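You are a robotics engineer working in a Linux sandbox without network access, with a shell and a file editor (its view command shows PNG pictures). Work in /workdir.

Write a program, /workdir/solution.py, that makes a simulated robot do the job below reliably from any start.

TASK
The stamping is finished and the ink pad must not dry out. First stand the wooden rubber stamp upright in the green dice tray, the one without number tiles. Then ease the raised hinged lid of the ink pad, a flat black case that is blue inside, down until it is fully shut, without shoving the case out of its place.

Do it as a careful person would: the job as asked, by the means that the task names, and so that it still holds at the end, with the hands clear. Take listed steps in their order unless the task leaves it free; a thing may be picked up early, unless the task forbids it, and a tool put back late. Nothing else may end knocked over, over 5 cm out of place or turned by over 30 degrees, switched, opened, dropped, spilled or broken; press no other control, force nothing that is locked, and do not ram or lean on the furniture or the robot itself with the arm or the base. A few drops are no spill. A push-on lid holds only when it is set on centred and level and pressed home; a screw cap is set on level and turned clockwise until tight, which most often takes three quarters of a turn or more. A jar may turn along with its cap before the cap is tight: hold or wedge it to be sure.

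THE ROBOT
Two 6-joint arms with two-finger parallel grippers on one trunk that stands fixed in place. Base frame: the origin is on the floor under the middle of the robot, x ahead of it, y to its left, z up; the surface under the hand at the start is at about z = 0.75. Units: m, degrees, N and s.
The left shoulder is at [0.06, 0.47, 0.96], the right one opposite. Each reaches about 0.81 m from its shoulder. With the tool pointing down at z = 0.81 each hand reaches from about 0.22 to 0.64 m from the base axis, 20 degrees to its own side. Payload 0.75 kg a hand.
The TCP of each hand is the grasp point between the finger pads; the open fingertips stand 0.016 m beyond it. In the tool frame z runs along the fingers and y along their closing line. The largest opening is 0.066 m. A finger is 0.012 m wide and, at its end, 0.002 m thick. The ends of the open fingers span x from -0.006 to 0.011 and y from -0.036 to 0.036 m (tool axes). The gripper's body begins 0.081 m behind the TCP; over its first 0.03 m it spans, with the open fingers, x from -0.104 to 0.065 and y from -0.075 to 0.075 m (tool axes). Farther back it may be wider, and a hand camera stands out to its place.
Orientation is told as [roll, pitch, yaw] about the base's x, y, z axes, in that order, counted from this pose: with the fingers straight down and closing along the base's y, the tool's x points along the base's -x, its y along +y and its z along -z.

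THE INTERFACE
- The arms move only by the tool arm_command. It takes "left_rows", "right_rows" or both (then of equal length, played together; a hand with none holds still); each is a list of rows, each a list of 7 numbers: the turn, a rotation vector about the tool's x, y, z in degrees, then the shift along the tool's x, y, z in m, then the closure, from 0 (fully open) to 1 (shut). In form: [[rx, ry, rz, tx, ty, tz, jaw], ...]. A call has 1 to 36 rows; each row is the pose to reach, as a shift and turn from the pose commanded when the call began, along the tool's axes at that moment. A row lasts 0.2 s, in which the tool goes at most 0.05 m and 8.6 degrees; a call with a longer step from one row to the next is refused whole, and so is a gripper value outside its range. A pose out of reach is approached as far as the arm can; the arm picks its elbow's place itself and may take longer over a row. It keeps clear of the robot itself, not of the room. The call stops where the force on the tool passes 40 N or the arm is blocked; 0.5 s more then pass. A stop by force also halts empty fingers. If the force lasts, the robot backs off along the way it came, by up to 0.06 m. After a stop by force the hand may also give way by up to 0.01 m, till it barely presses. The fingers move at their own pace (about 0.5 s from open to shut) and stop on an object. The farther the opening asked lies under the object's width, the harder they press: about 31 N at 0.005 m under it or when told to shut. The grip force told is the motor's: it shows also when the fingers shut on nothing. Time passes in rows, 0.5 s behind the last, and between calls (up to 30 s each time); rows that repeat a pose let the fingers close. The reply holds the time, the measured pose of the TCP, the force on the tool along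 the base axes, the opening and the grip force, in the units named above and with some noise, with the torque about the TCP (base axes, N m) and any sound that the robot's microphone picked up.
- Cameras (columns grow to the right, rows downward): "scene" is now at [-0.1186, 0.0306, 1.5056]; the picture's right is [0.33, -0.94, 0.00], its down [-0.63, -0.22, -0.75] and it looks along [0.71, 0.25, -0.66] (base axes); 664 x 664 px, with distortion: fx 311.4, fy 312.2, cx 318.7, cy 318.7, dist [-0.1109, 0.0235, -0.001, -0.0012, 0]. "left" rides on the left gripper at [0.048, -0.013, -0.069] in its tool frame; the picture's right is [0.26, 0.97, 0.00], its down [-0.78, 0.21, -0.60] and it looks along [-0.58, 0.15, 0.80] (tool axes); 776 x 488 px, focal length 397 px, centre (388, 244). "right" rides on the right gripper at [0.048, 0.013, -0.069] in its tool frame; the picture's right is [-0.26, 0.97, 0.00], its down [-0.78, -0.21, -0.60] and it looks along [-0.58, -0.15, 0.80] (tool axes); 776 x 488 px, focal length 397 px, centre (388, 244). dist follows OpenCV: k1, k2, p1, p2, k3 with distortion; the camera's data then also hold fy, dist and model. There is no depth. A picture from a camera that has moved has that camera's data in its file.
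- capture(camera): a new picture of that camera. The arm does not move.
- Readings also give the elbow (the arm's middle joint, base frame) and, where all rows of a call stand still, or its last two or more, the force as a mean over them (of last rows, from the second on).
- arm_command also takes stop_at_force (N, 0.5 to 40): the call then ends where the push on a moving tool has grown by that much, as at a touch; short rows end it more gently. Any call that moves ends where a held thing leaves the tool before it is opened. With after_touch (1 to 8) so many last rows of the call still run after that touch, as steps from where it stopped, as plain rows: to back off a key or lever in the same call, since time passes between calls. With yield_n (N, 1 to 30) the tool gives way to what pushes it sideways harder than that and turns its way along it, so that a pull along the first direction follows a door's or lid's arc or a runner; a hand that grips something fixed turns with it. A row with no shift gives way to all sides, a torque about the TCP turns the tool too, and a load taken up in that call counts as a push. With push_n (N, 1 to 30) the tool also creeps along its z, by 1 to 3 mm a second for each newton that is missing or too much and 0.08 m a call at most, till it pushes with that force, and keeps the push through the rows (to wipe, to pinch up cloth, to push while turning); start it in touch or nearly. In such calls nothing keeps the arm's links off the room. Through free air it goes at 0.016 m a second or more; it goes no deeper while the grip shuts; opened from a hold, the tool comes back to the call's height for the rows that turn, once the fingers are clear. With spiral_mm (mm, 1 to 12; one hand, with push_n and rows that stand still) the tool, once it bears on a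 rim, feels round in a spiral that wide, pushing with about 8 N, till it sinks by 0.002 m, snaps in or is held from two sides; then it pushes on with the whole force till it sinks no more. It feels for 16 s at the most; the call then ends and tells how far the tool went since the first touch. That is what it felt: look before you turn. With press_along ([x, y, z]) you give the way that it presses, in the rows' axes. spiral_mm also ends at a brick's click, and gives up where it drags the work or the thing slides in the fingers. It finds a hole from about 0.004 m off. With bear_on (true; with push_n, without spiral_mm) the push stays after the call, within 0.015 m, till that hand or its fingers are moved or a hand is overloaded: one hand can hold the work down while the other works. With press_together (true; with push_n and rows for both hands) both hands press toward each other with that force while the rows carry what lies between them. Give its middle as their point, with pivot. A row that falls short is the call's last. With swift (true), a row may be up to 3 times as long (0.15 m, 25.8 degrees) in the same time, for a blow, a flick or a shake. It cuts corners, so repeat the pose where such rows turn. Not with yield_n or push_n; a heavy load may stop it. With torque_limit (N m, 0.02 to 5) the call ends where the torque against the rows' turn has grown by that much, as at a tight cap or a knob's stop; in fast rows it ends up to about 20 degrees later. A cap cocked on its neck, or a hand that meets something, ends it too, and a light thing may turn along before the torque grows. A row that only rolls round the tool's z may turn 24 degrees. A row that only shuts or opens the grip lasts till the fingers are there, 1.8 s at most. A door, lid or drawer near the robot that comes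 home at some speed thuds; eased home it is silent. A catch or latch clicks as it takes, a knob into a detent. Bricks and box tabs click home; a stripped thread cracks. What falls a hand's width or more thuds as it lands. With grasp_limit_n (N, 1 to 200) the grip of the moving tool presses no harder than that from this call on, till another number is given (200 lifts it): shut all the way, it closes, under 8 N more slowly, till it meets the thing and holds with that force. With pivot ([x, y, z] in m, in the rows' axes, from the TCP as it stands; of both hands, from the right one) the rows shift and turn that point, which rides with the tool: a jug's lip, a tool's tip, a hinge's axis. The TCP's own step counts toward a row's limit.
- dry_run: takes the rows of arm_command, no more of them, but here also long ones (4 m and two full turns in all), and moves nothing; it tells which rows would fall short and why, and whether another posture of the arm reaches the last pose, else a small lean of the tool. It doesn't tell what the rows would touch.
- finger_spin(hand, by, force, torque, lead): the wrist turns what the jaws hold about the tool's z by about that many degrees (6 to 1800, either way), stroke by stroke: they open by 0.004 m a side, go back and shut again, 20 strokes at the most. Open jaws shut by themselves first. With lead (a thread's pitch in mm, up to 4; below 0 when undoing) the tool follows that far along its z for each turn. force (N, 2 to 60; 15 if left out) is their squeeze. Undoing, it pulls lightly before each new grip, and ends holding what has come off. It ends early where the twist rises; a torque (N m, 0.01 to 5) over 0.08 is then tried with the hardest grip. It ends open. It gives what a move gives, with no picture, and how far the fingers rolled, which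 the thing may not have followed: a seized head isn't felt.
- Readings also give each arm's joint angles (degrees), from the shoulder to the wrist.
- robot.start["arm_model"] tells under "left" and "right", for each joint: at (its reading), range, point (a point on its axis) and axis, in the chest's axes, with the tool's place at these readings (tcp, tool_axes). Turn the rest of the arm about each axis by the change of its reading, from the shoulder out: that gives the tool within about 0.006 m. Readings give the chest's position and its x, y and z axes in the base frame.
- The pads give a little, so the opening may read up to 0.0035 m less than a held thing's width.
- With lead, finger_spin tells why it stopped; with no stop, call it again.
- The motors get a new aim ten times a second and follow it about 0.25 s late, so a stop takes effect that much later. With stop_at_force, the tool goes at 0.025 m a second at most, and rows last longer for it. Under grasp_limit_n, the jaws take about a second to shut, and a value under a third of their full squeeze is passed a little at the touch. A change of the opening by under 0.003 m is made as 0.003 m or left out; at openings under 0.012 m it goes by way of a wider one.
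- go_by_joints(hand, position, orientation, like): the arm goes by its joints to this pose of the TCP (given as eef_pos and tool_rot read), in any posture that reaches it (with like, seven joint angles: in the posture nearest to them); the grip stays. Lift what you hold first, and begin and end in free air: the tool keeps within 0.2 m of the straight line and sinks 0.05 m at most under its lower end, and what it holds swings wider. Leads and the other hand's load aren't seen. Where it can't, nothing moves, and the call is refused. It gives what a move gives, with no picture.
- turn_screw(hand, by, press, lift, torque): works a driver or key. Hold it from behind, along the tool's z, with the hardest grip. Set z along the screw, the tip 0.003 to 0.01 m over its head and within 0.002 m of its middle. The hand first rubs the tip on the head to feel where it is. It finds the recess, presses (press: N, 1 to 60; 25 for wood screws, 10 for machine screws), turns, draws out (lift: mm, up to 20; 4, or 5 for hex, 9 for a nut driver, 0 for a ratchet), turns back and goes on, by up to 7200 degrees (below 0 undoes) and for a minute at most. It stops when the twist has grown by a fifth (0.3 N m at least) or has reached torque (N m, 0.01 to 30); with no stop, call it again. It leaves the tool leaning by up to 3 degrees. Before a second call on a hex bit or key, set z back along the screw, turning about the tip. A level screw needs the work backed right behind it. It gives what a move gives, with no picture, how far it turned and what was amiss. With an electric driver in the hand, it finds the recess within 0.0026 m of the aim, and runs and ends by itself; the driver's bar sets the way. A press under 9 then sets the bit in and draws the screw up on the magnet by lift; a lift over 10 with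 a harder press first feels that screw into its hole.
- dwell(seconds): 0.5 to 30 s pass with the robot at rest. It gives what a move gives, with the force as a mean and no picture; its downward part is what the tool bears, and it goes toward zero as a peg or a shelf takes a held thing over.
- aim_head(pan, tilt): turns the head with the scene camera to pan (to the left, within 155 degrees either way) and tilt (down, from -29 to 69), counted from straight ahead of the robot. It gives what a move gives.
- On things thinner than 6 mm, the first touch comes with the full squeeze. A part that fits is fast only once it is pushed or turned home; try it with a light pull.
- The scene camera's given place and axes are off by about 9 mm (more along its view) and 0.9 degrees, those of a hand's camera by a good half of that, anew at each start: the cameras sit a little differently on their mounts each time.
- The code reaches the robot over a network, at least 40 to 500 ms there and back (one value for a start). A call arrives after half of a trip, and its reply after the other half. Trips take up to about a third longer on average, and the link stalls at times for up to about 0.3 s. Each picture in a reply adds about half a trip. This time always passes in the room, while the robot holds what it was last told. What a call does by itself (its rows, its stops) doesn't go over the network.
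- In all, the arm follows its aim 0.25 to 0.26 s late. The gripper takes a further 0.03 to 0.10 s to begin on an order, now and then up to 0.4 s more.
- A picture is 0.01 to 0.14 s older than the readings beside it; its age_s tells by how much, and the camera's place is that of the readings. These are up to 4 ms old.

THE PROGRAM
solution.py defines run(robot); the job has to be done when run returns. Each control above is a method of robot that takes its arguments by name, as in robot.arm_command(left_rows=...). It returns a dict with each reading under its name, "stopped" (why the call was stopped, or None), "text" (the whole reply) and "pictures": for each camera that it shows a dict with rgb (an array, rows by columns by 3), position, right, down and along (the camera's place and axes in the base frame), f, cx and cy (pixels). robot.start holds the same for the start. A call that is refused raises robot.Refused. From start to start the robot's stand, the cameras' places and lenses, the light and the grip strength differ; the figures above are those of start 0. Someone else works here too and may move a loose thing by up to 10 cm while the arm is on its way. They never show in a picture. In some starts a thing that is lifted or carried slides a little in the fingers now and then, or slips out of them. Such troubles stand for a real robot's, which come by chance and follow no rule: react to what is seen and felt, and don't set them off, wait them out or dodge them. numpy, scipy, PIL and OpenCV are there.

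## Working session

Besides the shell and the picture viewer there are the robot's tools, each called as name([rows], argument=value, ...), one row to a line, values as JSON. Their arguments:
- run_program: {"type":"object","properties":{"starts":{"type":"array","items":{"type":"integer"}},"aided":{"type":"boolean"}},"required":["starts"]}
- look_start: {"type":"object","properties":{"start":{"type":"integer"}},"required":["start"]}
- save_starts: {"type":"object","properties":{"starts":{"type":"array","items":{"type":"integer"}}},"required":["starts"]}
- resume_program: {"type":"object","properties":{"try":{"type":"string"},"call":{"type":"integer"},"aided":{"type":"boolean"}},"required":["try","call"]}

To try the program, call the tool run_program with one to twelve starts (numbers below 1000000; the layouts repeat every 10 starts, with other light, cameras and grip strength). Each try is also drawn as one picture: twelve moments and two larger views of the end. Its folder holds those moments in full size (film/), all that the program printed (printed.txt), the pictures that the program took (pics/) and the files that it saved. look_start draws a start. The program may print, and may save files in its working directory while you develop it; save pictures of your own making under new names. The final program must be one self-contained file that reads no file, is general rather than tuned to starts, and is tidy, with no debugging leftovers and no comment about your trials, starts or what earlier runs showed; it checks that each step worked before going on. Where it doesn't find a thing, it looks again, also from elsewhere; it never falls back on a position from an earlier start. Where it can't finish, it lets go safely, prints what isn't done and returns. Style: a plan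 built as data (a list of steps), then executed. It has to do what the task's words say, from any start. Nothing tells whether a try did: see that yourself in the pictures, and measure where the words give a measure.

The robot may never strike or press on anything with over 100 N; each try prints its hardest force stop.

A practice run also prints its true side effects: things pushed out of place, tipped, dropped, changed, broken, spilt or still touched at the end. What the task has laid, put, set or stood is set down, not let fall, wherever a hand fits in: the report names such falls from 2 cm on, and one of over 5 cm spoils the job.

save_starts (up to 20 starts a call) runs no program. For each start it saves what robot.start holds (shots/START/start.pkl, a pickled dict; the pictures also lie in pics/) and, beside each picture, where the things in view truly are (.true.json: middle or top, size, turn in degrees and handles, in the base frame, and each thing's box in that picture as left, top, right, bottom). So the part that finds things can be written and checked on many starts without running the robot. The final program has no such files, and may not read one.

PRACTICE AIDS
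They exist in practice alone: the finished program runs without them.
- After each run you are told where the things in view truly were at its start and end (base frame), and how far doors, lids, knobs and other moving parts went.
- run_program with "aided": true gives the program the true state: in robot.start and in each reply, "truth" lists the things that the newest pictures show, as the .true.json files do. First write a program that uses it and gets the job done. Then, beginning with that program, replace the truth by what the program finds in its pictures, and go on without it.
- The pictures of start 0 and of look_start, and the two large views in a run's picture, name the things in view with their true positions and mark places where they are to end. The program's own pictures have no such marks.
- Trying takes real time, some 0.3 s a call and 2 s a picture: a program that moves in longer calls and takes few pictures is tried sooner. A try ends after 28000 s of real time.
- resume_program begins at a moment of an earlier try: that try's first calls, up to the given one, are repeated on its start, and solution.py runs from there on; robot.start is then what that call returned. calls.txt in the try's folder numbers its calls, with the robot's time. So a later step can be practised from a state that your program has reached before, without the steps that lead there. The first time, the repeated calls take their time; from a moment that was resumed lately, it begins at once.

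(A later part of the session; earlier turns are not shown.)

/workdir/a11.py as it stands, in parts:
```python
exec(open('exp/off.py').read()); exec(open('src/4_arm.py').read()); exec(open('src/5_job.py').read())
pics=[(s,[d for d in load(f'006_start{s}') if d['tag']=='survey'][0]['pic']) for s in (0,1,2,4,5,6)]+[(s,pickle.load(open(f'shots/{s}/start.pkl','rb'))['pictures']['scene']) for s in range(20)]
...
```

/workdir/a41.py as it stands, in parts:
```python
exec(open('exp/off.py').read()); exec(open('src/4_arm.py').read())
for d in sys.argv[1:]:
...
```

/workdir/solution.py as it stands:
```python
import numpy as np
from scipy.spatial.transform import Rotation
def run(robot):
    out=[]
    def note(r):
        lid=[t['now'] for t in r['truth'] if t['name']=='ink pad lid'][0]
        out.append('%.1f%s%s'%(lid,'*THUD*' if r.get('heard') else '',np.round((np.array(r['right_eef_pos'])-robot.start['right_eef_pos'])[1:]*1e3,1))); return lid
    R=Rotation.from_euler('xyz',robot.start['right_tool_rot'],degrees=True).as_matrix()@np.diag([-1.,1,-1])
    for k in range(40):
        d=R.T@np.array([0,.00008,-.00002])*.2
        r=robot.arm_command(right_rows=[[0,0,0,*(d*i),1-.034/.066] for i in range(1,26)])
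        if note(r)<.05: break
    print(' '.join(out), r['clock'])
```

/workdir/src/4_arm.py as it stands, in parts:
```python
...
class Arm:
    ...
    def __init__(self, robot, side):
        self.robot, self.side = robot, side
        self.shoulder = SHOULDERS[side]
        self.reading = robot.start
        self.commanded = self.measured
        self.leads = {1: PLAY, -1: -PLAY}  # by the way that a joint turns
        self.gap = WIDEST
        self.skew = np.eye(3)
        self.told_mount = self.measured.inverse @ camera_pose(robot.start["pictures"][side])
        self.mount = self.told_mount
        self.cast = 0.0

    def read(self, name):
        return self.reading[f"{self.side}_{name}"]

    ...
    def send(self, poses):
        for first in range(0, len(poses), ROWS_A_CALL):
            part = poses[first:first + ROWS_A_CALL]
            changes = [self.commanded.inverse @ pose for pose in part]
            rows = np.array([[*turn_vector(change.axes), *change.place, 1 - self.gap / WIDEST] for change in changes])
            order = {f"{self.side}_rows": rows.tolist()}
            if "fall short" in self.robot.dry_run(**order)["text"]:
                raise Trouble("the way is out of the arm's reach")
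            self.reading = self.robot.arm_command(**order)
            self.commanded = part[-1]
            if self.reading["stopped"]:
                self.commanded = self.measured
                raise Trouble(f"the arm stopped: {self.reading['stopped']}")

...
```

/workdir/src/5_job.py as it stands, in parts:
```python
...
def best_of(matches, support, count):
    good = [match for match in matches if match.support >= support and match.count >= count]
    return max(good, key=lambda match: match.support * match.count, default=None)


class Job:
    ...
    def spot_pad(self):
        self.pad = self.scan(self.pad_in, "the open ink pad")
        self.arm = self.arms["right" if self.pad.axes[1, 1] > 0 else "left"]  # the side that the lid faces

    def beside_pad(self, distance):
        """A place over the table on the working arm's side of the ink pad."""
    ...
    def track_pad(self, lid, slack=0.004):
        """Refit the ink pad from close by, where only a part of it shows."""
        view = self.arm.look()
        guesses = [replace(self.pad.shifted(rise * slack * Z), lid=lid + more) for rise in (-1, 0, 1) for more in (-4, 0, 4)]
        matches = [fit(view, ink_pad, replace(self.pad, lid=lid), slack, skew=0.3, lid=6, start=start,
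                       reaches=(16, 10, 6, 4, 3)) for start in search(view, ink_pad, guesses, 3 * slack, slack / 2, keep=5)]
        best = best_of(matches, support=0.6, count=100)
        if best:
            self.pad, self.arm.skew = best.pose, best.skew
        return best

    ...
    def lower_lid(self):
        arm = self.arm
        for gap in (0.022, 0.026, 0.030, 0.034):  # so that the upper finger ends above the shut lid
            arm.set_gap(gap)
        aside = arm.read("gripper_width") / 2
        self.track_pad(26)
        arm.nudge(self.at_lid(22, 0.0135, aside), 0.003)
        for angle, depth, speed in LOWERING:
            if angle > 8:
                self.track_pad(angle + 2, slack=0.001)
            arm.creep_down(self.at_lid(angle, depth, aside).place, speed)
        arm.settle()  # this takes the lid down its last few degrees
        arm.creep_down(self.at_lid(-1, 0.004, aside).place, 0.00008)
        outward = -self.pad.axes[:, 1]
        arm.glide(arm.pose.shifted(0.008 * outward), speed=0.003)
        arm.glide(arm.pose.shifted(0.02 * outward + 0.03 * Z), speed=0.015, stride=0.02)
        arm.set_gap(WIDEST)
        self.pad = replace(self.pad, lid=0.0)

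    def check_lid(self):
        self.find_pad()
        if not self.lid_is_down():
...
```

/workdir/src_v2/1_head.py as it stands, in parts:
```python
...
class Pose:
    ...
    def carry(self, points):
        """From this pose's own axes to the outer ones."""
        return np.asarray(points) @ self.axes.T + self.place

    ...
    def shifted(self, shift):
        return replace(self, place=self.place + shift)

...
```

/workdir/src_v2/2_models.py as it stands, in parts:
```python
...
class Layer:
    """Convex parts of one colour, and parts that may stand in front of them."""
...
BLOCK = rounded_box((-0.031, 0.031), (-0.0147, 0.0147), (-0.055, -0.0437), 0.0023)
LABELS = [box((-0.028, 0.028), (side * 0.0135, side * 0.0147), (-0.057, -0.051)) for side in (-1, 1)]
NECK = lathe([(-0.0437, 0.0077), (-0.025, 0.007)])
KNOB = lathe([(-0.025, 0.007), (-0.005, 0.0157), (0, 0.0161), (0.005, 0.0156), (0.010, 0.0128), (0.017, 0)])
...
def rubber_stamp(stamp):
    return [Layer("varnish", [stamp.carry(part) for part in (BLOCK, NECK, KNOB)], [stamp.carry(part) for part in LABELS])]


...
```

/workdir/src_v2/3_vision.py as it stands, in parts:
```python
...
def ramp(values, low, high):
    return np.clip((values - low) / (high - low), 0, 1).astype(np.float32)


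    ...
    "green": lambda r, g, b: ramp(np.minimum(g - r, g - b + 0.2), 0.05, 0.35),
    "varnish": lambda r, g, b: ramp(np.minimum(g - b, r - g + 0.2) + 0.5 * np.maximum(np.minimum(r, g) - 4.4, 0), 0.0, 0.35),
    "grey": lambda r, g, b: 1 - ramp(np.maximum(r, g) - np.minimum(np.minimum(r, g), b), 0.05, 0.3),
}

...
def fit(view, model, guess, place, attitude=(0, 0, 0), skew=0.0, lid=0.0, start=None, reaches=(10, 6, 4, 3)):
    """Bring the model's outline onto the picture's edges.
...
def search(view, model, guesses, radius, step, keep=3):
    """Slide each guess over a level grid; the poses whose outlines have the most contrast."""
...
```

```bash
cd /workdir && for r in 036_start72 035_start66 026_start46 023_start31 027_start51; do echo $r; grep -E "held|== (carry|stand|see that the st)" runs/$r/dbg.txt | awk '{ if ($1=="held") printf "%s z%s t%s y%s w%s | ", $2,$5,$6,$7,$11; else printf "\n%s %s: ", $2,$3 }'; echo; done | cut -c1-1100
```

```text
036_start72
60.0 z0.801] t0 y0.0 w0.0281 | 
carry the: 63.3 z0.887] t6 y-1.0 w0.0286 | 68.8 z0.902] t9 y8.0 w0.0286 | 
stand the: 71.8 z0.868] t9 y8.0 w0.0286 | 74.3 z0.844] t9 y8.0 w0.0286 | 76.8 z0.831] t9 y9.0 w0.0286 | 79.2 z0.817] t9 y8.0 w0.0286 | 81.3 z0.814] t9 y8.0 w0.0286 | 83.4 z0.809] t9 y8.0 w0.0286 | 85.6 z0.805] t9 y8.0 w0.0286 | 87.7 z0.801] t9 y8.0 w0.0286 | 89.8 z0.8] t9 y8.0 w0.0286 | 91.9 z0.799] t9 y8.0 w0.0284 | 93.2 z0.799] t9 y8.0 w0.0284 | 
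see that: 
035_start66
62.0 z0.801] t0 y0.0 w0.0279 | 
carry the: 65.3 z0.886] t4 y-1.0 w0.0279 | 70.7 z0.901] t7 y12.0 w0.0279 | 
stand the: 73.6 z0.868] t7 y12.0 w0.0279 | 75.9 z0.847] t8 y12.0 w0.0279 | 78.5 z0.834] t8 y12.0 w0.0279 | 80.8 z0.817] t8 y11.0 w0.0279 | 83.0 z0.812] t8 y11.0 w0.0279 | 85.1 z0.809] t8 y11.0 w0.0279 | 87.3 z0.805] t8 y11.0 w0.0279 | 89.4 z0.802] t8 y11.0 w0.0279 | 91.5 z0.799] t8 y11.0 w0.0279 | 93.7 z0.799] t8 y10.0 w0.0279 | 95.8 z0.798] t7 y10.0 w0.0279 | 97.3 z0.798] t7 y10.0 w0.0279 | 
see that: 
026_start46
79.2 z0.801] t0 y0.0 w0.0285 | 
carry the: 82.4 z0.887] t0 y0.0 w0.0285 | 87.8 z0.902] t2 y12.0 w0.0285 | 
stand the: 91.2 z0.868] t2 y12.0 w0.0285 | 93.7 z0.848] t2 y12.0 w0.0285 | 97.2 z0.842] t3 y12.0 w0.0285 | 99.8 z0.827] t6 y12.0 w0.0285 | 102.3 z0.813] t10 y12.0 w0.0285 | 104.5 z0.81] t10 y12.0 w0.0285 | 106.7 z0.809] t9 y12.0 w0.0285 | 108.9 z0.807] t9 y12.0 w0.0285 | 111.2 z0.801] t9 y12.0 w0.0285 | 113.4 z0.8] t9 y12.0 w0.0285 | 115.6 z0.799] t9 y12.0 w0.0285 | 117.0 z0.799] t8 y12.0 w0.0285 | 
see that: 
023_start31
55.3 z0.801] t0 y0.0 w0.0281 | 
carry the: 58.5 z0.89] t6 y0.0 w0.0286 | 63.9 z0.908] t9 y8.0 w0.0284 | 
stand the: 66.6 z0.876] t9 y9.0 w0.0284 | 68.9 z0.848] t10 y8.0 w0.0284 | 71.2 z0.836] t10 y8.0 w0.0284 | 73.6 z0.818] t10 y8.0 w0.0284 | 75.5 z0.814] t10 y8.0 w0.0284 | 77.5 z0.809] t10 y8.0 w0.0284 | 79.5 z0.806] t10 y8.0 w0.0284 | 81.4 z0.8] t10 y8.0 w0.0284 | 83.4 z0.799] t10 y8.0 w0.0284 | 85.3 z0.799] t10 y8.0 w0.0284 | 86.7 z0.799] t9 y8.0 w0.0284 | 
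see that: 
027_start51
98.0 z0.801] t0 y0.0 w0.0281 | 100.3 z0.813] t1 y0.0 w0.0281 | 102.3 z0.801] t0 y0.0 w0.0499 | 104.8 z0.801] t0 y0.0 w0.0499 | 107.2 z0.801] t0 y0.0 w0.0499 | 108.8 z0.801] t0 y0.0 w0.0 | 
carry the: 110.3 z0.801] t0 y0.0 w0.0 | 149.2 z0.801] t0 y0.0 w0.0284 | 
carry the: 152.2 z0.889] t10 y2.0 w0.0284 | 157.9 z0.904] t12 y9.0 w0.0284 | 
stand the: 161.0 z0.882] t13 y12.0 w0.0284 | 164.0 z0.839] t12 y11.0 w0.0284 | 166.5 z0.823] t13 y10.0 w0.0284 | 168.6 z0.82] t13 y10.0 w0.0284 | 170.6 z0.818] t13 y10.0 w0.0284 | 172.6 z0.814] t13 y10.0 w0.0284 | 174.7 z0.808] t13 y10.0 w0.0284 | 176.8 z0.806] t13 y10.0 w0.0284 | 178.9 z0.802] t13 y10.0 w0.0284 | 180.9 z0.8] t13 y10.0 w0.0284 | 183.0 z0.799] t12 y10.0 w0.0284 | 185.0 z0.799] t11 y10.0 w0.0284 | 187.0 z0.798] t10 y10.0 w0.0284 | 188.9 z0.797] t9 y10.0 w0.0281 | 
see that: 
```

```bash
cd /workdir && cp -r src src_B && cp src_v2/* src/ && python3 - <<'EOF'
def edit(p,pairs):
    s=open(p).read()
    for a,b in pairs:
        assert s.count(a)==1,(p,a)
        s=s.replace(a,b)
    open(p,'w').write(s)
edit('src/5_job.py',[
("""        guesses = [replace(self.pad.shifted(rise * slack * Z), lid=lid + more) for rise in (-1, 0, 1) for more in (-4, 0, 4)]
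        matches = [fit(view, ink_pad, replace(self.pad, lid=lid), slack, skew=250 * slack, lid=6, start=start,
                       reaches=(16, 10, 6, 4, 3)) for start in search(view, ink_pad, guesses, 3 * slack, slack / 2, keep=5)]
        best = best_of(matches, support=0.65, count=100)
""","""        guesses = [replace(self.pad.shifted(rise * slack * Z), lid=lid + more)
                   for rise in (-1, 0, 1) for more in (-4, 0, 4)]
        starts = search(view, ink_pad, guesses, 3 * slack, slack / 2, keep=5)
        best = best_of([fit(view, ink_pad, replace(self.pad, lid=lid), slack, skew=0.3, lid=6, start=start,
                            reaches=(16, 10, 6, 4, 3)) for start in starts], support=0.6, count=100)
"""),
("""        arm = self.arm
        for gap in (0.022,""","""        arm = self.arm
        arm.heard = ""
        for gap in (0.022,"""),
("""        self.pad = replace(self.pad, lid=0.0)
""","""        self.pad = replace(self.pad, lid=0.0)
        if "thud" in arm.heard:
            print("The lid came home with a thud.")
"""),
])
edit('src/4_arm.py',[
("""        self.cast = 0.0

""","""        self.cast = 0.0
        self.heard = ""

"""),
("""            self.commanded = part[-1]
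""","""            self.commanded = part[-1]
            self.heard += self.reading.get("heard") or ""
"""),
])
edit('src/3_vision.py',[
("""    "varnish": lambda r, g, b: ramp(np.minimum(g - b, r - g + 0.2) + 0.5 * np.maximum(np.minimum(r, g) - 4.4, 0), 0.0, 0.35),
""","""    "varnish": lambda r, g, b: ramp(np.minimum(g - b, r - g + 0.2)
                                    + 0.5 * np.maximum(np.minimum(r, g) - 4.4, 0), 0.0, 0.35),
"""),
])
edit('src/2_models.py',[
("""    return [Layer("varnish", [stamp.carry(part) for part in (BLOCK, NECK, KNOB)], [stamp.carry(part) for part in LABELS])]
""","""    wood = [stamp.carry(part) for part in (BLOCK, NECK, KNOB)]
    return [Layer("varnish", wood, [stamp.carry(part) for part in LABELS])]
"""),
])
EOF
./build.sh; awk 'length>120{print FILENAME": "FNR": "length}' solution.py; python3 -m pyflakes solution.py 2>&1 | head; python3 - <<'EOF'
import ast,re,collections
s=open('/workdir/solution.py').read(); t=ast.parse(s)
names=set()
for n in ast.walk(t):
    if isinstance(n,(ast.FunctionDef,ast.ClassDef)): names.add(n.name)
    if isinstance(n,ast.Name) and isinstance(n.ctx,ast.Store): names.add(n.id)
    if isinstance(n,ast.Attribute) and isinstance(n.ctx,ast.Store): names.add(n.attr)
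    if isinstance(n,ast.arg): names.add(n.arg)
    if isinstance(n,ast.alias): names.add(n.asname or n.name)
print([n for n in names if len(re.findall(r'\b%s\b'%n,s))<2])
EOF
grep -n -i -E "truth|pickle|open\(|start [0-9]|trial" solution.py; sed -n '/def creep/,/def set_gap/p;/def lower_lid/,/def check_lid/p' solution.py
```

```text
1018 solution.py
python3.13: No module named pyflakes
['run', '__matmul__']
366:        trial = view.skewed(skewed)
368:        outlines = [trace(trial, layer) for layer in layers]
369:        snapped = [snap(view.colour(layer.colour), trial.project(o.points(layer)), o.normals, reach)
    def creep(self, place, speed):
        """Inch on till that place is passed or the hand is held up.

        The attitude's command is left alone, as any change of it may jerk the wrist.
        """
        course = unit(place - self.pose.place)
        for _ in range(30):
            rest = place - self.pose.place
            if rest @ course < 0.001 or norm(self.aim.place - self.pose.place) > 0.018:
                return
            self.send([self.commanded.shifted(row * ROW_TIME * speed * unit(rest)) for row in range(1, 26)])

    def set_gap(self, gap):
    def lower_lid(self):
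        arm = self.arm
        arm.heard = ""
        for gap in (0.022, 0.026, 0.030, 0.034):  # so that the upper finger ends above the shut lid
            arm.set_gap(gap)
        aside = arm.read("gripper_width") / 2
        self.track_pad(26)
        arm.nudge(self.at_lid(22, 0.0135, aside), 0.003)
        for angle, depth, speed in LOWERING:
            if angle > 8:
                self.track_pad(angle + 2, slack=0.001)
            arm.creep(self.at_lid(angle, depth, aside).place, speed)
        outward = -self.pad.axes[:, 1]
        arm.glide(arm.pose.shifted(0.008 * outward), speed=0.003)
        arm.glide(arm.pose.shifted(0.02 * outward + 0.03 * Z), speed=0.015, stride=0.02)
        arm.set_gap(WIDEST)
        self.pad = replace(self.pad, lid=0.0)
        if "thud" in arm.heard:
            print("The lid came home with a thud.")

    def check_lid(self):
```

```bash
cd /workdir && sed -i 's/\btrial\b/current/g' src/3_vision.py && python3 - <<'EOF'
p='src/5_job.py'; s=open(p).read()
a='''    def lower_lid(self):
        arm = self.arm
'''
b='''    def lower_lid(self):
        """The lid rests on the lower finger and cannot be left, so where a look fails the last fit serves."""
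        arm = self.arm
'''
assert s.count(a)==1; open(p,'w').write(s.replace(a,b))
EOF
./build.sh; cp -r src src_v3; md5sum solution.py
```

```text
1019 solution.py
f06fcbf5b9452e5ba8dc293d300fb008  solution.py
```

run_program(starts=[200,201,202,203,204,205,206,207,208,209], aided=false)

```text
start 200: the program ran to its end; ended at 434 s after 292 calls; force stops 0; side effects: none; picture: runs/041_start200/film.png
truly, at the start (base frame, m): rubber stamp middle [0.37, -0.04, 0.801], turned 0.0 degrees; dice tray top [0.4, 0.17, 0.756], turned -2.0 degrees; ink pad lid middle [0.37, 0.014, 0.792], turned to 111.3 degrees (shut 0.0, open 150.0); dice tray middle [0.4, 0.17, 0.769], turned 0.0 degrees; ink pad middle [0.37, -0.04, 0.756], turned 0.0 degrees; blue die middle [0.661, 0.177, 0.759], turned -83.0 degrees; blue die middle [0.662, 0.158, 0.759], turned -86.0 degrees; pen cap middle [0.651, 0.274, 0.756], turned 77.0 degrees; folded card leaf middle [0.651, 0.303, 0.764], turned to 0.6 degrees (shut -50.0, open 120.0); dice tower middle [0.38, -0.51, 0.865], turned -90.0 degrees; folded card middle [0.658, 0.301, 0.75], turned -104.0 degrees; black sketch pen middle [0.659, 0.331, 0.755], turned 77.0 degrees; playing card middle [0.757, 0.166, 0.771], turned -83.0 degrees; playing card middle [0.756, 0.166, 0.77], turned -83.0 degrees; playing card middle [0.757, 0.166, 0.771], turned -83.0 degrees; playing card middle [0.756, 0.166, 0.765], turned -83.0 degrees
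truly, at the end (base frame, m): rubber stamp middle [0.366, 0.151, 0.795], turned 6.0 degrees; dice tray top [0.4, 0.17, 0.756], turned -2.0 degrees; ink pad lid middle [0.371, -0.038, 0.764], turned to -0.0 degrees (shut 0.0, open 150.0); ink pad middle [0.371, -0.038, 0.756], turned 1.0 degrees; dice tray middle [0.4, 0.17, 0.769], turned 0.0 degrees; blue die middle [0.662, 0.158, 0.759], turned -86.0 degrees; blue die middle [0.661, 0.177, 0.759], turned -83.0 degrees; card box right tab middle [0.724, -0.106, 0.76], turned to 80.0 degrees (shut 90.0, open 95.0); card box tongue middle [0.744, -0.086, 0.769], turned to -7.0 degrees (shut 0.0, open 95.0); card box flap middle [0.743, -0.085, 0.758], turned to 37.0 degrees (shut 0.0, open 90.0)
truly, parts that move: ink pad lid turns from 0 (shut) to 150 (open) degrees: 111.3 at the start, -0 to 111.3 on the way, -0 at the end; folded card leaf turns from -50 (shut) to 120 (open) degrees: 0.6 at the start, 0.6 to 0.6 on the way, 0.6 at the end; card box right tab turns from 90 (shut) to 95 (open) degrees: 80 at the start, 80 to 80 on the way, 80 at the end; card box tongue turns from 0 (shut) to 95 (open) degrees: -7 at the start, -7 to -7 on the way, -7 at the end; card box flap turns from 0 (shut) to 90 (open) degrees: 37 at the start, 37 to 37 on the way, 37 at the end
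The stamp stands in the tray and the ink pad is shut.

start 201: the program ran to its end; ended at 442 s after 294 calls; force stops 0; side effects: none; picture: runs/041_start201/film.png
truly, at the start (base frame, m): rubber stamp middle [0.32, -0.09, 0.801], turned 0.0 degrees; dice tray top [0.35, 0.12, 0.756], turned -2.0 degrees; ink pad lid middle [0.32, -0.036, 0.792], turned to 111.3 degrees (shut 0.0, open 150.0); dice tray middle [0.35, 0.12, 0.769], turned 0.0 degrees; ink pad middle [0.32, -0.09, 0.756], turned 0.0 degrees; blue die middle [0.611, 0.127, 0.759], turned -82.0 degrees; blue die middle [0.612, 0.108, 0.759], turned -85.0 degrees; pen cap middle [0.6, 0.224, 0.756], turned 77.0 degrees; folded card leaf middle [0.601, 0.253, 0.764], turned to 0.6 degrees (shut -50.0, open 120.0); folded card middle [0.608, 0.251, 0.75], turned -104.0 degrees; black sketch pen middle [0.609, 0.281, 0.755], turned 77.0 degrees
truly, at the end (base frame, m): rubber stamp middle [0.378, 0.137, 0.795], turned 7.0 degrees; dice tray top [0.35, 0.12, 0.756], turned -2.0 degrees; ink pad lid middle [0.32, -0.088, 0.764], turned to -0.0 degrees (shut 0.0, open 150.0); ink pad middle [0.32, -0.088, 0.756], turned 0.0 degrees; dice tray middle [0.35, 0.12, 0.769], turned 0.0 degrees; blue die middle [0.612, 0.108, 0.759], turned -85.0 degrees; blue die middle [0.611, 0.127, 0.759], turned -82.0 degrees; card box right tab middle [0.674, -0.156, 0.76], turned to 80.0 degrees (shut 90.0, open 95.0); card box tongue middle [0.694, -0.136, 0.769], turned to -7.0 degrees (shut 0.0, open 95.0); card box flap middle [0.693, -0.135, 0.758], turned to 37.0 degrees (shut 0.0, open 90.0); pen cap middle [0.6, 0.224, 0.756], turned 77.0 degrees
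truly, parts that move: ink pad lid turns from 0 (shut) to 150 (open) degrees: 111.3 at the start, -0 to 111.3 on the way, -0 at the end; folded card leaf turns from -50 (shut) to 120 (open) degrees: 0.6 at the start, 0.6 to 0.6 on the way, 0.6 at the end; card box right tab turns from 90 (shut) to 95 (open) degrees: 80 at the start, 80 to 80 on the way, 80 at the end; card box tongue turns from 0 (shut) to 95 (open) degrees: -7 at the start, -7 to -7 on the way, -7 at the end; card box flap turns from 0 (shut) to 90 (open) degrees: 37 at the start, 37 to 37 on the way, 37 at the end
The lid came home with a thud.
The stamp stands in the tray and the ink pad is shut.

start 202: the program ran to its end; ended at 443 s after 282 calls; force stops 0; side effects: none; picture: runs/041_start202/film.png
truly, at the start (base frame, m): rubber stamp middle [0.37, -0.14, 0.801], turned 0.0 degrees; dice tray top [0.4, 0.07, 0.756], turned -2.0 degrees; ink pad lid middle [0.37, -0.086, 0.792], turned to 111.3 degrees (shut 0.0, open 150.0); dice tray middle [0.4, 0.07, 0.769], turned 0.0 degrees; ink pad middle [0.37, -0.14, 0.756], turned 0.0 degrees; dice tower middle [0.38, -0.61, 0.865], turned -90.0 degrees; card box right tab middle [0.724, -0.206, 0.76], turned to 80.0 degrees (shut 90.0, open 95.0); blue die middle [0.662, 0.058, 0.759], turned -85.0 degrees; blue die middle [0.661, 0.077, 0.759], turned -82.0 degrees; card box tongue middle [0.744, -0.186, 0.769], turned to -7.0 degrees (shut 0.0, open 95.0); pen cap middle [0.65, 0.174, 0.756], turned 77.0 degrees; card box flap middle [0.743, -0.185, 0.758], turned to 37.0 degrees (shut 0.0, open 90.0); folded card leaf middle [0.651, 0.203, 0.764], turned to 0.6 degrees (shut -50.0, open 120.0); card box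 middle [0.774, -0.227, 0.76], turned -144.0 degrees; folded card middle [0.658, 0.201, 0.75], turned -104.0 degrees; black sketch pen middle [0.659, 0.231, 0.755], turned 77.0 degrees
truly, at the end (base frame, m): rubber stamp middle [0.417, 0.084, 0.795], turned 10.0 degrees; dice tray top [0.4, 0.07, 0.756], turned -2.0 degrees; ink pad lid middle [0.371, -0.138, 0.764], turned to -0.0 degrees (shut 0.0, open 150.0); ink pad middle [0.371, -0.137, 0.756], turned 1.0 degrees; dice tray middle [0.4, 0.07, 0.769], turned 0.0 degrees; blue die middle [0.662, 0.058, 0.759], turned -85.0 degrees; blue die middle [0.661, 0.077, 0.759], turned -82.0 degrees; card box right tab middle [0.724, -0.206, 0.76], turned to 80.0 degrees (shut 90.0, open 95.0); card box tongue middle [0.744, -0.186, 0.769], turned to -7.0 degrees (shut 0.0, open 95.0); card box flap middle [0.743, -0.185, 0.758], turned to 37.0 degrees (shut 0.0, open 90.0)
truly, parts that move: ink pad lid turns from 0 (shut) to 150 (open) degrees: 111.3 at the start, -0 to 111.3 on the way, -0 at the end; card box right tab turns from 90 (shut) to 95 (open) degrees: 80 at the start, 80 to 80 on the way, 80 at the end; card box tongue turns from 0 (shut) to 95 (open) degrees: -7 at the start, -7 to -7 on the way, -7 at the end; card box flap turns from 0 (shut) to 90 (open) degrees: 37 at the start, 37 to 37 on the way, 37 at the end; folded card leaf turns from -50 (shut) to 120 (open) degrees: 0.6 at the start, 0.6 to 0.6 on the way, 0.6 at the end
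The lid came home with a thud.
The stamp stands in the tray and the ink pad is shut.

start 203: the program ran to its end; ended at 463 s after 288 calls; force stops 0; side effects: none; picture: runs/041_start203/film.png
truly, at the start (base frame, m): rubber stamp middle [0.37, -0.09, 0.801], turned 0.0 degrees; dice tray top [0.4, 0.12, 0.756], turned -2.0 degrees; ink pad lid middle [0.37, -0.036, 0.792], turned to 111.3 degrees (shut 0.0, open 150.0); ink pad middle [0.37, -0.09, 0.756], turned 0.0 degrees; dice tray middle [0.4, 0.12, 0.769], turned 0.0 degrees; dice tower middle [0.38, -0.56, 0.865], turned -90.0 degrees; card box right tab middle [0.724, -0.156, 0.76], turned to 80.0 degrees (shut 90.0, open 95.0); card box tongue middle [0.744, -0.136, 0.769], turned to -7.0 degrees (shut 0.0, open 95.0); card box flap middle [0.743, -0.135, 0.758], turned to 37.0 degrees (shut 0.0, open 90.0); card box middle [0.774, -0.177, 0.76], turned -144.0 degrees
truly, at the end (base frame, m): rubber stamp middle [0.413, 0.125, 0.795], turned 9.0 degrees; dice tray top [0.4, 0.12, 0.756], turned -2.0 degrees; ink pad lid middle [0.37, -0.089, 0.764], turned to -0.0 degrees (shut 0.0, open 150.0); ink pad middle [0.37, -0.089, 0.756], turned 0.0 degrees; dice tray middle [0.4, 0.12, 0.769], turned 0.0 degrees; blue die middle [0.662, 0.108, 0.759], turned -85.0 degrees; blue die middle [0.661, 0.127, 0.759], turned -82.0 degrees; card box right tab middle [0.724, -0.156, 0.76], turned to 80.0 degrees (shut 90.0, open 95.0); card box tongue middle [0.744, -0.136, 0.769], turned to -7.0 degrees (shut 0.0, open 95.0); card box flap middle [0.743, -0.135, 0.758], turned to 37.0 degrees (shut 0.0, open 90.0)
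truly, parts that move: ink pad lid turns from 0 (shut) to 150 (open) degrees: 111.3 at the start, -0 to 111.4 on the way, -0 at the end; card box right tab turns from 90 (shut) to 95 (open) degrees: 80 at the start, 80 to 80 on the way, 80 at the end; card box tongue turns from 0 (shut) to 95 (open) degrees: -7 at the start, -7 to -7 on the way, -7 at the end; card box flap turns from 0 (shut) to 90 (open) degrees: 37 at the start, 37 to 37 on the way, 37 at the end; folded card leaf turns from -50 (shut) to 120 (open) degrees: 0.6 at the start, 0.6 to 0.6 on the way, 0.6 at the end
The stamp stands in the tray and the ink pad is shut.

start 204: the program ran to its end; ended at 487 s after 288 calls; force stops 0; side effects: none; picture: runs/041_start204/film.png
truly, at the start (base frame, m): rubber stamp middle [0.37, -0.04, 0.801], turned 0.0 degrees; dice tray top [0.4, 0.17, 0.756], turned -2.0 degrees; ink pad lid middle [0.37, 0.014, 0.792], turned to 111.3 degrees (shut 0.0, open 150.0); ink pad middle [0.37, -0.04, 0.756], turned 0.0 degrees; dice tray middle [0.4, 0.17, 0.769], turned 0.0 degrees; blue die middle [0.662, 0.158, 0.759], turned -86.0 degrees; blue die middle [0.661, 0.177, 0.759], turned -83.0 degrees; dice tower middle [0.38, -0.51, 0.865], turned -90.0 degrees; pen cap middle [0.651, 0.274, 0.756], turned 77.0 degrees; folded card leaf middle [0.651, 0.303, 0.764], turned to 0.6 degrees (shut -50.0, open 120.0)
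truly, at the end (base frame, m): rubber stamp middle [0.368, 0.157, 0.795], turned 5.0 degrees; dice tray top [0.4, 0.17, 0.756], turned -2.0 degrees; ink pad lid middle [0.37, -0.038, 0.764], turned to -0.0 degrees (shut 0.0, open 150.0); ink pad middle [0.37, -0.038, 0.756], turned 1.0 degrees; dice tray middle [0.4, 0.17, 0.769], turned 0.0 degrees; blue die middle [0.662, 0.158, 0.759], turned -86.0 degrees; blue die middle [0.661, 0.177, 0.759], turned -83.0 degrees; card box right tab middle [0.724, -0.106, 0.76], turned to 80.0 degrees (shut 90.0, open 95.0); card box tongue middle [0.744, -0.086, 0.769], turned to -7.0 degrees (shut 0.0, open 95.0); card box flap middle [0.743, -0.085, 0.758], turned to 37.0 degrees (shut 0.0, open 90.0)
truly, parts that move: ink pad lid turns from 0 (shut) to 150 (open) degrees: 111.3 at the start, -0 to 111.3 on the way, -0 at the end; folded card leaf turns from -50 (shut) to 120 (open) degrees: 0.6 at the start, 0.6 to 0.6 on the way, 0.6 at the end; card box right tab turns from 90 (shut) to 95 (open) degrees: 80 at the start, 80 to 80 on the way, 80 at the end; card box tongue turns from 0 (shut) to 95 (open) degrees: -7 at the start, -7 to -7 on the way, -7 at the end; card box flap turns from 0 (shut) to 90 (open) degrees: 37 at the start, 37 to 37 on the way, 37 at the end
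The stamp stands in the tray and the ink pad is shut.

start 205: the program ran to its end; ended at 494 s after 286 calls; force stops 0; side effects: none; picture: runs/041_start205/film.png
truly, at the start (base frame, m): rubber stamp middle [0.32, -0.09, 0.801], turned 0.0 degrees; dice tray top [0.35, 0.12, 0.756], turned -2.0 degrees; ink pad lid middle [0.32, -0.036, 0.792], turned to 111.3 degrees (shut 0.0, open 150.0); dice tray middle [0.35, 0.12, 0.769], turned 0.0 degrees; blue die middle [0.611, 0.127, 0.759], turned -83.0 degrees; blue die middle [0.612, 0.108, 0.759], turned -86.0 degrees; pen cap middle [0.601, 0.224, 0.756], turned 77.0 degrees; folded card leaf middle [0.601, 0.253, 0.764], turned to 0.6 degrees (shut -50.0, open 120.0); ink pad middle [0.32, -0.09, 0.756], turned 0.0 degrees; folded card middle [0.608, 0.251, 0.75], turned -104.0 degrees; black sketch pen middle [0.609, 0.281, 0.755], turned 77.0 degrees; dice tower middle [0.33, -0.56, 0.865], turned -90.0 degrees; playing card middle [0.707, 0.116, 0.771], turned -83.0 degrees; playing card middle [0.706, 0.116, 0.77], turned -83.0 degrees; playing card middle [0.707, 0.116, 0.771], turned -83.0 degrees; playing card middle [0.706, 0.116, 0.769], turned -83.0 degrees
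truly, at the end (base frame, m): rubber stamp middle [0.383, 0.133, 0.795], turned 8.0 degrees; dice tray top [0.35, 0.12, 0.756], turned -2.0 degrees; ink pad lid middle [0.32, -0.088, 0.764], turned to -0.0 degrees (shut 0.0, open 150.0); ink pad middle [0.32, -0.088, 0.756], turned 1.0 degrees; dice tray middle [0.35, 0.12, 0.769], turned 0.0 degrees; blue die middle [0.612, 0.108, 0.759], turned -86.0 degrees; blue die middle [0.611, 0.127, 0.759], turned -83.0 degrees; card box right tab middle [0.674, -0.156, 0.76], turned to 80.0 degrees (shut 90.0, open 95.0)
truly, parts that move: ink pad lid turns from 0 (shut) to 150 (open) degrees: 111.3 at the start, 0 to 111.4 on the way, -0 at the end; folded card leaf turns from -50 (shut) to 120 (open) degrees: 0.6 at the start, 0.6 to 0.6 on the way, 0.6 at the end; card box right tab turns from 90 (shut) to 95 (open) degrees: 80 at the start, 80 to 80 on the way, 80 at the end; card box tongue turns from 0 (shut) to 95 (open) degrees: -7 at the start, -7 to -7 on the way, -7 at the end; card box flap turns from 0 (shut) to 90 (open) degrees: 37 at the start, 37 to 37 on the way, 37 at the end
The stamp stands in the tray and the ink pad is shut.

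start 206: the program ran to its end; ended at 469 s after 286 calls; force stops 0; side effects: none; picture: runs/041_start206/film.png
truly, at the start (base frame, m): rubber stamp middle [0.37, -0.14, 0.801], turned 0.0 degrees; dice tray top [0.4, 0.07, 0.756], turned -2.0 degrees; ink pad lid middle [0.37, -0.086, 0.792], turned to 111.3 degrees (shut 0.0, open 150.0); ink pad middle [0.37, -0.14, 0.756], turned 0.0 degrees; dice tray middle [0.4, 0.07, 0.769], turned 0.0 degrees; dice tower middle [0.38, -0.61, 0.865], turned -90.0 degrees; card box right tab middle [0.724, -0.206, 0.76], turned to 80.0 degrees (shut 90.0, open 95.0); card box tongue middle [0.744, -0.186, 0.769], turned to -7.0 degrees (shut 0.0, open 95.0); card box flap middle [0.743, -0.185, 0.758], turned to 37.0 degrees (shut 0.0, open 90.0); card box middle [0.774, -0.227, 0.76], turned -144.0 degrees
truly, at the end (base frame, m): rubber stamp middle [0.431, 0.077, 0.795], turned 12.0 degrees; dice tray top [0.4, 0.07, 0.756], turned -2.0 degrees; ink pad lid middle [0.371, -0.138, 0.764], turned to -0.0 degrees (shut 0.0, open 150.0); ink pad middle [0.371, -0.138, 0.756], turned 0.0 degrees; dice tray middle [0.4, 0.07, 0.769], turned 0.0 degrees; blue die middle [0.662, 0.058, 0.759], turned -85.0 degrees; blue die middle [0.661, 0.077, 0.759], turned -82.0 degrees; card box right tab middle [0.724, -0.206, 0.76], turned to 80.0 degrees (shut 90.0, open 95.0)
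truly, parts that move: ink pad lid turns from 0 (shut) to 150 (open) degrees: 111.3 at the start, 0 to 111.4 on the way, -0 at the end; card box right tab turns from 90 (shut) to 95 (open) degrees: 80 at the start, 80 to 80 on the way, 80 at the end; card box tongue turns from 0 (shut) to 95 (open) degrees: -7 at the start, -7 to -7 on the way, -7 at the end; card box flap turns from 0 (shut) to 90 (open) degrees: 37 at the start, 37 to 37 on the way, 37 at the end; folded card leaf turns from -50 (shut) to 120 (open) degrees: 0.6 at the start, 0.6 to 0.6 on the way, 0.6 at the end
The stamp stands in the tray and the ink pad is shut.

start 207: the program ran to its end; ended at 443 s after 284 calls; force stops 0; side effects: none; picture: runs/041_start207/film.png
truly, at the start (base frame, m): rubber stamp middle [0.37, -0.09, 0.801], turned 0.0 degrees; dice tray top [0.4, 0.12, 0.756], turned -2.0 degrees; ink pad lid middle [0.37, -0.036, 0.792], turned to 111.3 degrees (shut 0.0, open 150.0); dice tray middle [0.4, 0.12, 0.769], turned 0.0 degrees; ink pad middle [0.37, -0.09, 0.756], turned 0.0 degrees; dice tower middle [0.38, -0.56, 0.865], turned -90.0 degrees; card box right tab middle [0.724, -0.156, 0.76], turned to 80.0 degrees (shut 90.0, open 95.0); card box tongue middle [0.744, -0.136, 0.769], turned to -7.0 degrees (shut 0.0, open 95.0); card box flap middle [0.743, -0.135, 0.758], turned to 37.0 degrees (shut 0.0, open 90.0); card box middle [0.774, -0.177, 0.76], turned -144.0 degrees; blue die middle [0.661, 0.127, 0.759], turned -83.0 degrees; blue die middle [0.662, 0.108, 0.759], turned -86.0 degrees; pen cap middle [0.651, 0.224, 0.756], turned 77.0 degrees; folded card leaf middle [0.651, 0.253, 0.764], turned to 0.6 degrees (shut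 -50.0, open 120.0); folded card middle [0.658, 0.251, 0.75], turned -104.0 degrees
truly, at the end (base frame, m): rubber stamp middle [0.42, 0.12, 0.795], turned 10.0 degrees; dice tray top [0.4, 0.12, 0.756], turned -2.0 degrees; ink pad lid middle [0.37, -0.089, 0.764], turned to -0.0 degrees (shut 0.0, open 150.0); ink pad middle [0.37, -0.089, 0.756], turned 0.0 degrees; dice tray middle [0.4, 0.12, 0.769], turned 0.0 degrees; blue die middle [0.662, 0.108, 0.759], turned -86.0 degrees; blue die middle [0.661, 0.127, 0.759], turned -83.0 degrees; card box right tab middle [0.724, -0.156, 0.76], turned to 80.0 degrees (shut 90.0, open 95.0); card box tongue middle [0.744, -0.136, 0.769], turned to -7.0 degrees (shut 0.0, open 95.0); card box flap middle [0.743, -0.135, 0.758], turned to 37.0 degrees (shut 0.0, open 90.0)
truly, parts that move: ink pad lid turns from 0 (shut) to 150 (open) degrees: 111.3 at the start, -0 to 111.3 on the way, -0 at the end; card box right tab turns from 90 (shut) to 95 (open) degrees: 80 at the start, 80 to 80 on the way, 80 at the end; card box tongue turns from 0 (shut) to 95 (open) degrees: -7 at the start, -7 to -7 on the way, -7 at the end; card box flap turns from 0 (shut) to 90 (open) degrees: 37 at the start, 37 to 37 on the way, 37 at the end; folded card leaf turns from -50 (shut) to 120 (open) degrees: 0.6 at the start, 0.6 to 0.6 on the way, 0.6 at the end
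The stamp stands in the tray and the ink pad is shut.

start 208: the program ran to its end; ended at 461 s after 298 calls; force stops 0; side effects: none; picture: runs/041_start208/film.png
truly, at the start (base frame, m): rubber stamp middle [0.37, -0.04, 0.801], turned 0.0 degrees; dice tray top [0.4, 0.17, 0.756], turned -2.0 degrees; ink pad lid middle [0.37, 0.014, 0.792], turned to 111.3 degrees (shut 0.0, open 150.0); dice tray middle [0.4, 0.17, 0.769], turned 0.0 degrees; ink pad middle [0.37, -0.04, 0.756], turned 0.0 degrees; blue die middle [0.661, 0.177, 0.759], turned -82.0 degrees; blue die middle [0.662, 0.158, 0.759], turned -85.0 degrees; pen cap middle [0.65, 0.274, 0.756], turned 77.0 degrees; folded card leaf middle [0.651, 0.303, 0.764], turned to 0.6 degrees (shut -50.0, open 120.0); folded card middle [0.658, 0.301, 0.75], turned -104.0 degrees; black sketch pen middle [0.659, 0.331, 0.755], turned 77.0 degrees; playing card middle [0.757, 0.166, 0.771], turned -83.0 degrees; playing card middle [0.756, 0.166, 0.77], turned -83.0 degrees; playing card middle [0.756, 0.166, 0.769], turned -83.0 degrees; playing card middle [0.756, 0.166, 0.766], turned -83.0 degrees; playing card middle [0.756, 0.167, 0.765], turned -83.0 degrees
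truly, at the end (base frame, m): rubber stamp middle [0.374, 0.155, 0.795], turned 7.0 degrees; dice tray top [0.4, 0.17, 0.756], turned -2.0 degrees; ink pad lid middle [0.37, -0.039, 0.764], turned to -0.0 degrees (shut 0.0, open 150.0); ink pad middle [0.37, -0.038, 0.756], turned 1.0 degrees; dice tray middle [0.4, 0.17, 0.769], turned 0.0 degrees; blue die middle [0.662, 0.158, 0.759], turned -85.0 degrees; blue die middle [0.661, 0.177, 0.759], turned -82.0 degrees; card box right tab middle [0.724, -0.106, 0.76], turned to 80.0 degrees (shut 90.0, open 95.0); card box tongue middle [0.744, -0.086, 0.769], turned to -7.0 degrees (shut 0.0, open 95.0); card box flap middle [0.743, -0.085, 0.758], turned to 37.0 degrees (shut 0.0, open 90.0)
truly, parts that move: ink pad lid turns from 0 (shut) to 150 (open) degrees: 111.3 at the start, -0 to 111.3 on the way, -0 at the end; folded card leaf turns from -50 (shut) to 120 (open) degrees: 0.6 at the start, 0.6 to 0.6 on the way, 0.6 at the end; card box right tab turns from 90 (shut) to 95 (open) degrees: 80 at the start, 80 to 80 on the way, 80 at the end; card box tongue turns from 0 (shut) to 95 (open) degrees: -7 at the start, -7 to -7 on the way, -7 at the end; card box flap turns from 0 (shut) to 90 (open) degrees: 37 at the start, 37 to 37 on the way, 37 at the end
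The stamp stands in the tray and the ink pad is shut.

start 209: the program ran to its end; ended at 437 s after 286 calls; force stops 0; side effects: none; picture: runs/041_start209/film.png
truly, at the start (base frame, m): rubber stamp middle [0.32, -0.09, 0.801], turned 0.0 degrees; dice tray top [0.35, 0.12, 0.756], turned -2.0 degrees; ink pad lid middle [0.32, -0.036, 0.792], turned to 111.3 degrees (shut 0.0, open 150.0); dice tray middle [0.35, 0.12, 0.769], turned 0.0 degrees; ink pad middle [0.32, -0.09, 0.756], turned 0.0 degrees; dice tower middle [0.33, -0.56, 0.865], turned -90.0 degrees; blue die middle [0.612, 0.108, 0.759], turned -85.0 degrees; blue die middle [0.611, 0.127, 0.759], turned -82.0 degrees; card box tongue middle [0.694, -0.136, 0.769], turned to -7.0 degrees (shut 0.0, open 95.0); card box middle [0.724, -0.177, 0.76], turned -144.0 degrees; pen cap middle [0.6, 0.224, 0.756], turned 77.0 degrees; folded card leaf middle [0.601, 0.253, 0.764], turned to 0.6 degrees (shut -50.0, open 120.0); folded card middle [0.608, 0.251, 0.75], turned -104.0 degrees; black sketch pen middle [0.609, 0.281, 0.755], turned 77.0 degrees; playing card middle [0.707, 0.116, 0.771], turned -83.0 degrees; playing card middle [0.706, 0.116, 0.77], turned -83.0 degrees
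truly, at the end (base frame, m): rubber stamp middle [0.382, 0.139, 0.795], turned 9.0 degrees; dice tray top [0.35, 0.12, 0.756], turned -2.0 degrees; ink pad lid middle [0.321, -0.088, 0.764], turned to -0.0 degrees (shut 0.0, open 150.0); ink pad middle [0.321, -0.087, 0.756], turned 1.0 degrees; dice tray middle [0.35, 0.12, 0.769], turned 0.0 degrees; blue die middle [0.612, 0.108, 0.759], turned -85.0 degrees; blue die middle [0.611, 0.127, 0.759], turned -82.0 degrees; card box right tab middle [0.674, -0.156, 0.76], turned to 80.0 degrees (shut 90.0, open 95.0); card box tongue middle [0.694, -0.136, 0.769], turned to -7.0 degrees (shut 0.0, open 95.0); card box flap middle [0.693, -0.135, 0.758], turned to 37.0 degrees (shut 0.0, open 90.0)
truly, parts that move: ink pad lid turns from 0 (shut) to 150 (open) degrees: 111.3 at the start, -0 to 111.4 on the way, -0 at the end; card box tongue turns from 0 (shut) to 95 (open) degrees: -7 at the start, -7 to -7 on the way, -7 at the end; folded card leaf turns from -50 (shut) to 120 (open) degrees: 0.6 at the start, 0.6 to 0.6 on the way, 0.6 at the end; dice cage turns from 0 (shut) to 180 (open) degrees: 0 at the start, 0 to 0 on the way, 0 at the end; card box right tab turns from 90 (shut) to 95 (open) degrees: 80 at the start, 80 to 80 on the way, 80 at the end; card box flap turns from 0 (shut) to 90 (open) degrees: 37 at the start, 37 to 37 on the way, 37 at the end
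The stamp stands in the tray and the ink pad is shut.
```

```bash
cd /workdir; ls runs/041_start201 runs/041_start201/pics | head -60; tail -n +195 runs/041_start201/calls.txt | grep -v dry_run | tr '\n' ';'; echo; tail -n +195 runs/041_start202/calls.txt | grep -v dry_run | tr '\n' ';'; cat mkreplay.py
```

```text
runs/041_start201:
calls.txt
film
film.png
pics
printed.txt
solution.py

runs/041_start201/pics:
000_left.json
000_left.png
000_right.json
000_right.png
000_scene.json
000_scene.png
007_scene.json
007_scene.png
012_right.json
012_right.png
018_right.json
018_right.png
023_right.json
023_right.png
032_right.json
032_right.png
038_scene.json
038_scene.png
044_scene.json
044_scene.png
045_scene.json
045_scene.png
050_right.json
050_right.png
059_right.json
059_right.png
067_right.json
067_right.png
073_right.json
073_right.png
086_scene.json
086_scene.png
092_scene.json
092_scene.png
137_right.json
137_right.png
145_right.json
145_right.png
153_right.json
153_right.png
156_right.json
156_right.png
187_right.json
187_right.png
199_right.json
199_right.png
220_right.json
220_right.png
223_right.json
223_right.png
229_right.json
196 211.9 s arm_command;197 211.9 s capture;199 217.9 s arm_command;201 223.6 s arm_command;202 223.7 s capture;204 229.7 s arm_command;206 235.4 s arm_command;208 241.1 s arm_command;210 246.7 s arm_command;211 246.8 s capture;213 252.8 s arm_command;215 258.4 s arm_command;217 264.1 s arm_command;219 269.8 s arm_command;221 275.6 s arm_command;223 281.3 s arm_command;225 286.9 s arm_command;227 292.6 s arm_command;229 298.4 s arm_command;231 304.1 s arm_command;233 309.7 s arm_command;235 315.4 s arm_command;237 321.1 s arm_command;239 326.7 s arm_command;241 332.4 s arm_command;243 338.1 s arm_command;245 343.7 s arm_command;247 349.4 s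 arm_command;249 355.1 s arm_command;251 360.7 s arm_command;253 366.4 s arm_command;255 372.1 s arm_command;257 377.7 s arm_command;259 383.4 s arm_command;261 389.1 s arm_command;263 394.8 s arm_command;265 400.4 s arm_command;267 406.1 s arm_command;269 411.7 s arm_command;271 417.4 s arm_command;273 421.9 s arm_command;275 424.7 s arm_command;277 427.6 s arm_command;279 429.7 s arm_command;281 432.4 s arm_command;283 434.8 s arm_command;285 436.2 s arm_command;286 436.3 s capture;288 438.2 s arm_command;290 439.4 s arm_command;292 440.9 s arm_command;294 442.3 s arm_command;
196 235.9 s arm_command;198 241.8 s arm_command;200 247.6 s arm_command;201 247.8 s capture;203 254.0 s arm_command;205 259.8 s arm_command;207 265.6 s arm_command;209 271.5 s arm_command;211 277.3 s arm_command;213 283.1 s arm_command;215 289.0 s arm_command;217 294.8 s arm_command;219 300.6 s arm_command;221 306.4 s arm_command;223 312.2 s arm_command;225 318.1 s arm_command;227 323.9 s arm_command;229 329.8 s arm_command;231 335.6 s arm_command;233 341.4 s arm_command;235 347.2 s arm_command;237 353.0 s arm_command;239 358.9 s arm_command;241 364.7 s arm_command;243 370.5 s arm_command;245 376.4 s arm_command;247 382.2 s arm_command;249 388.0 s arm_command;251 393.8 s arm_command;253 399.6 s arm_command;255 405.5 s arm_command;257 411.3 s arm_command;259 417.1 s arm_command;261 422.0 s arm_command;263 425.0 s arm_command;265 427.8 s arm_command;267 429.7 s arm_command;269 432.5 s arm_command;271 434.9 s arm_command;273 436.3 s arm_command;274 436.5 s capture;276 438.6 s arm_command;278 439.6 s arm_command;280 441.3 s arm_command;282 442.9 s arm_command;# mkreplay.py RUN FROM TO : program that replays arm_commands between these log indices, then dwells
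import pickle,sys
L=pickle.load(open(f'runs/{sys.argv[1]}/log2.pkl','rb'))
calls=[(i,e[3]) for i,e in enumerate(L) if int(sys.argv[3])>=i>=int(sys.argv[2]) and e[0]=='call' and e[2]=='arm_command' and 'ease' in e[1]]
open('solution.py','w').write('CALLS=%r\n'%calls+'''
def run(robot):
    def tell(i,r):
        t={x['name']:x for x in r['truth']}
        print(i,r['clock'],t['ink pad lid']['now'],t['ink pad']['centre'][1],r['right_eef_pos'],r['right_joint angles'],r.get('heard') or '')
    for i,kw in CALLS: tell(i,robot.arm_command(**kw))
    for s in [5,5,10,10,10,20,30,30,30,30,30]: tell('dwell',robot.dwell(seconds=s))
''')
```

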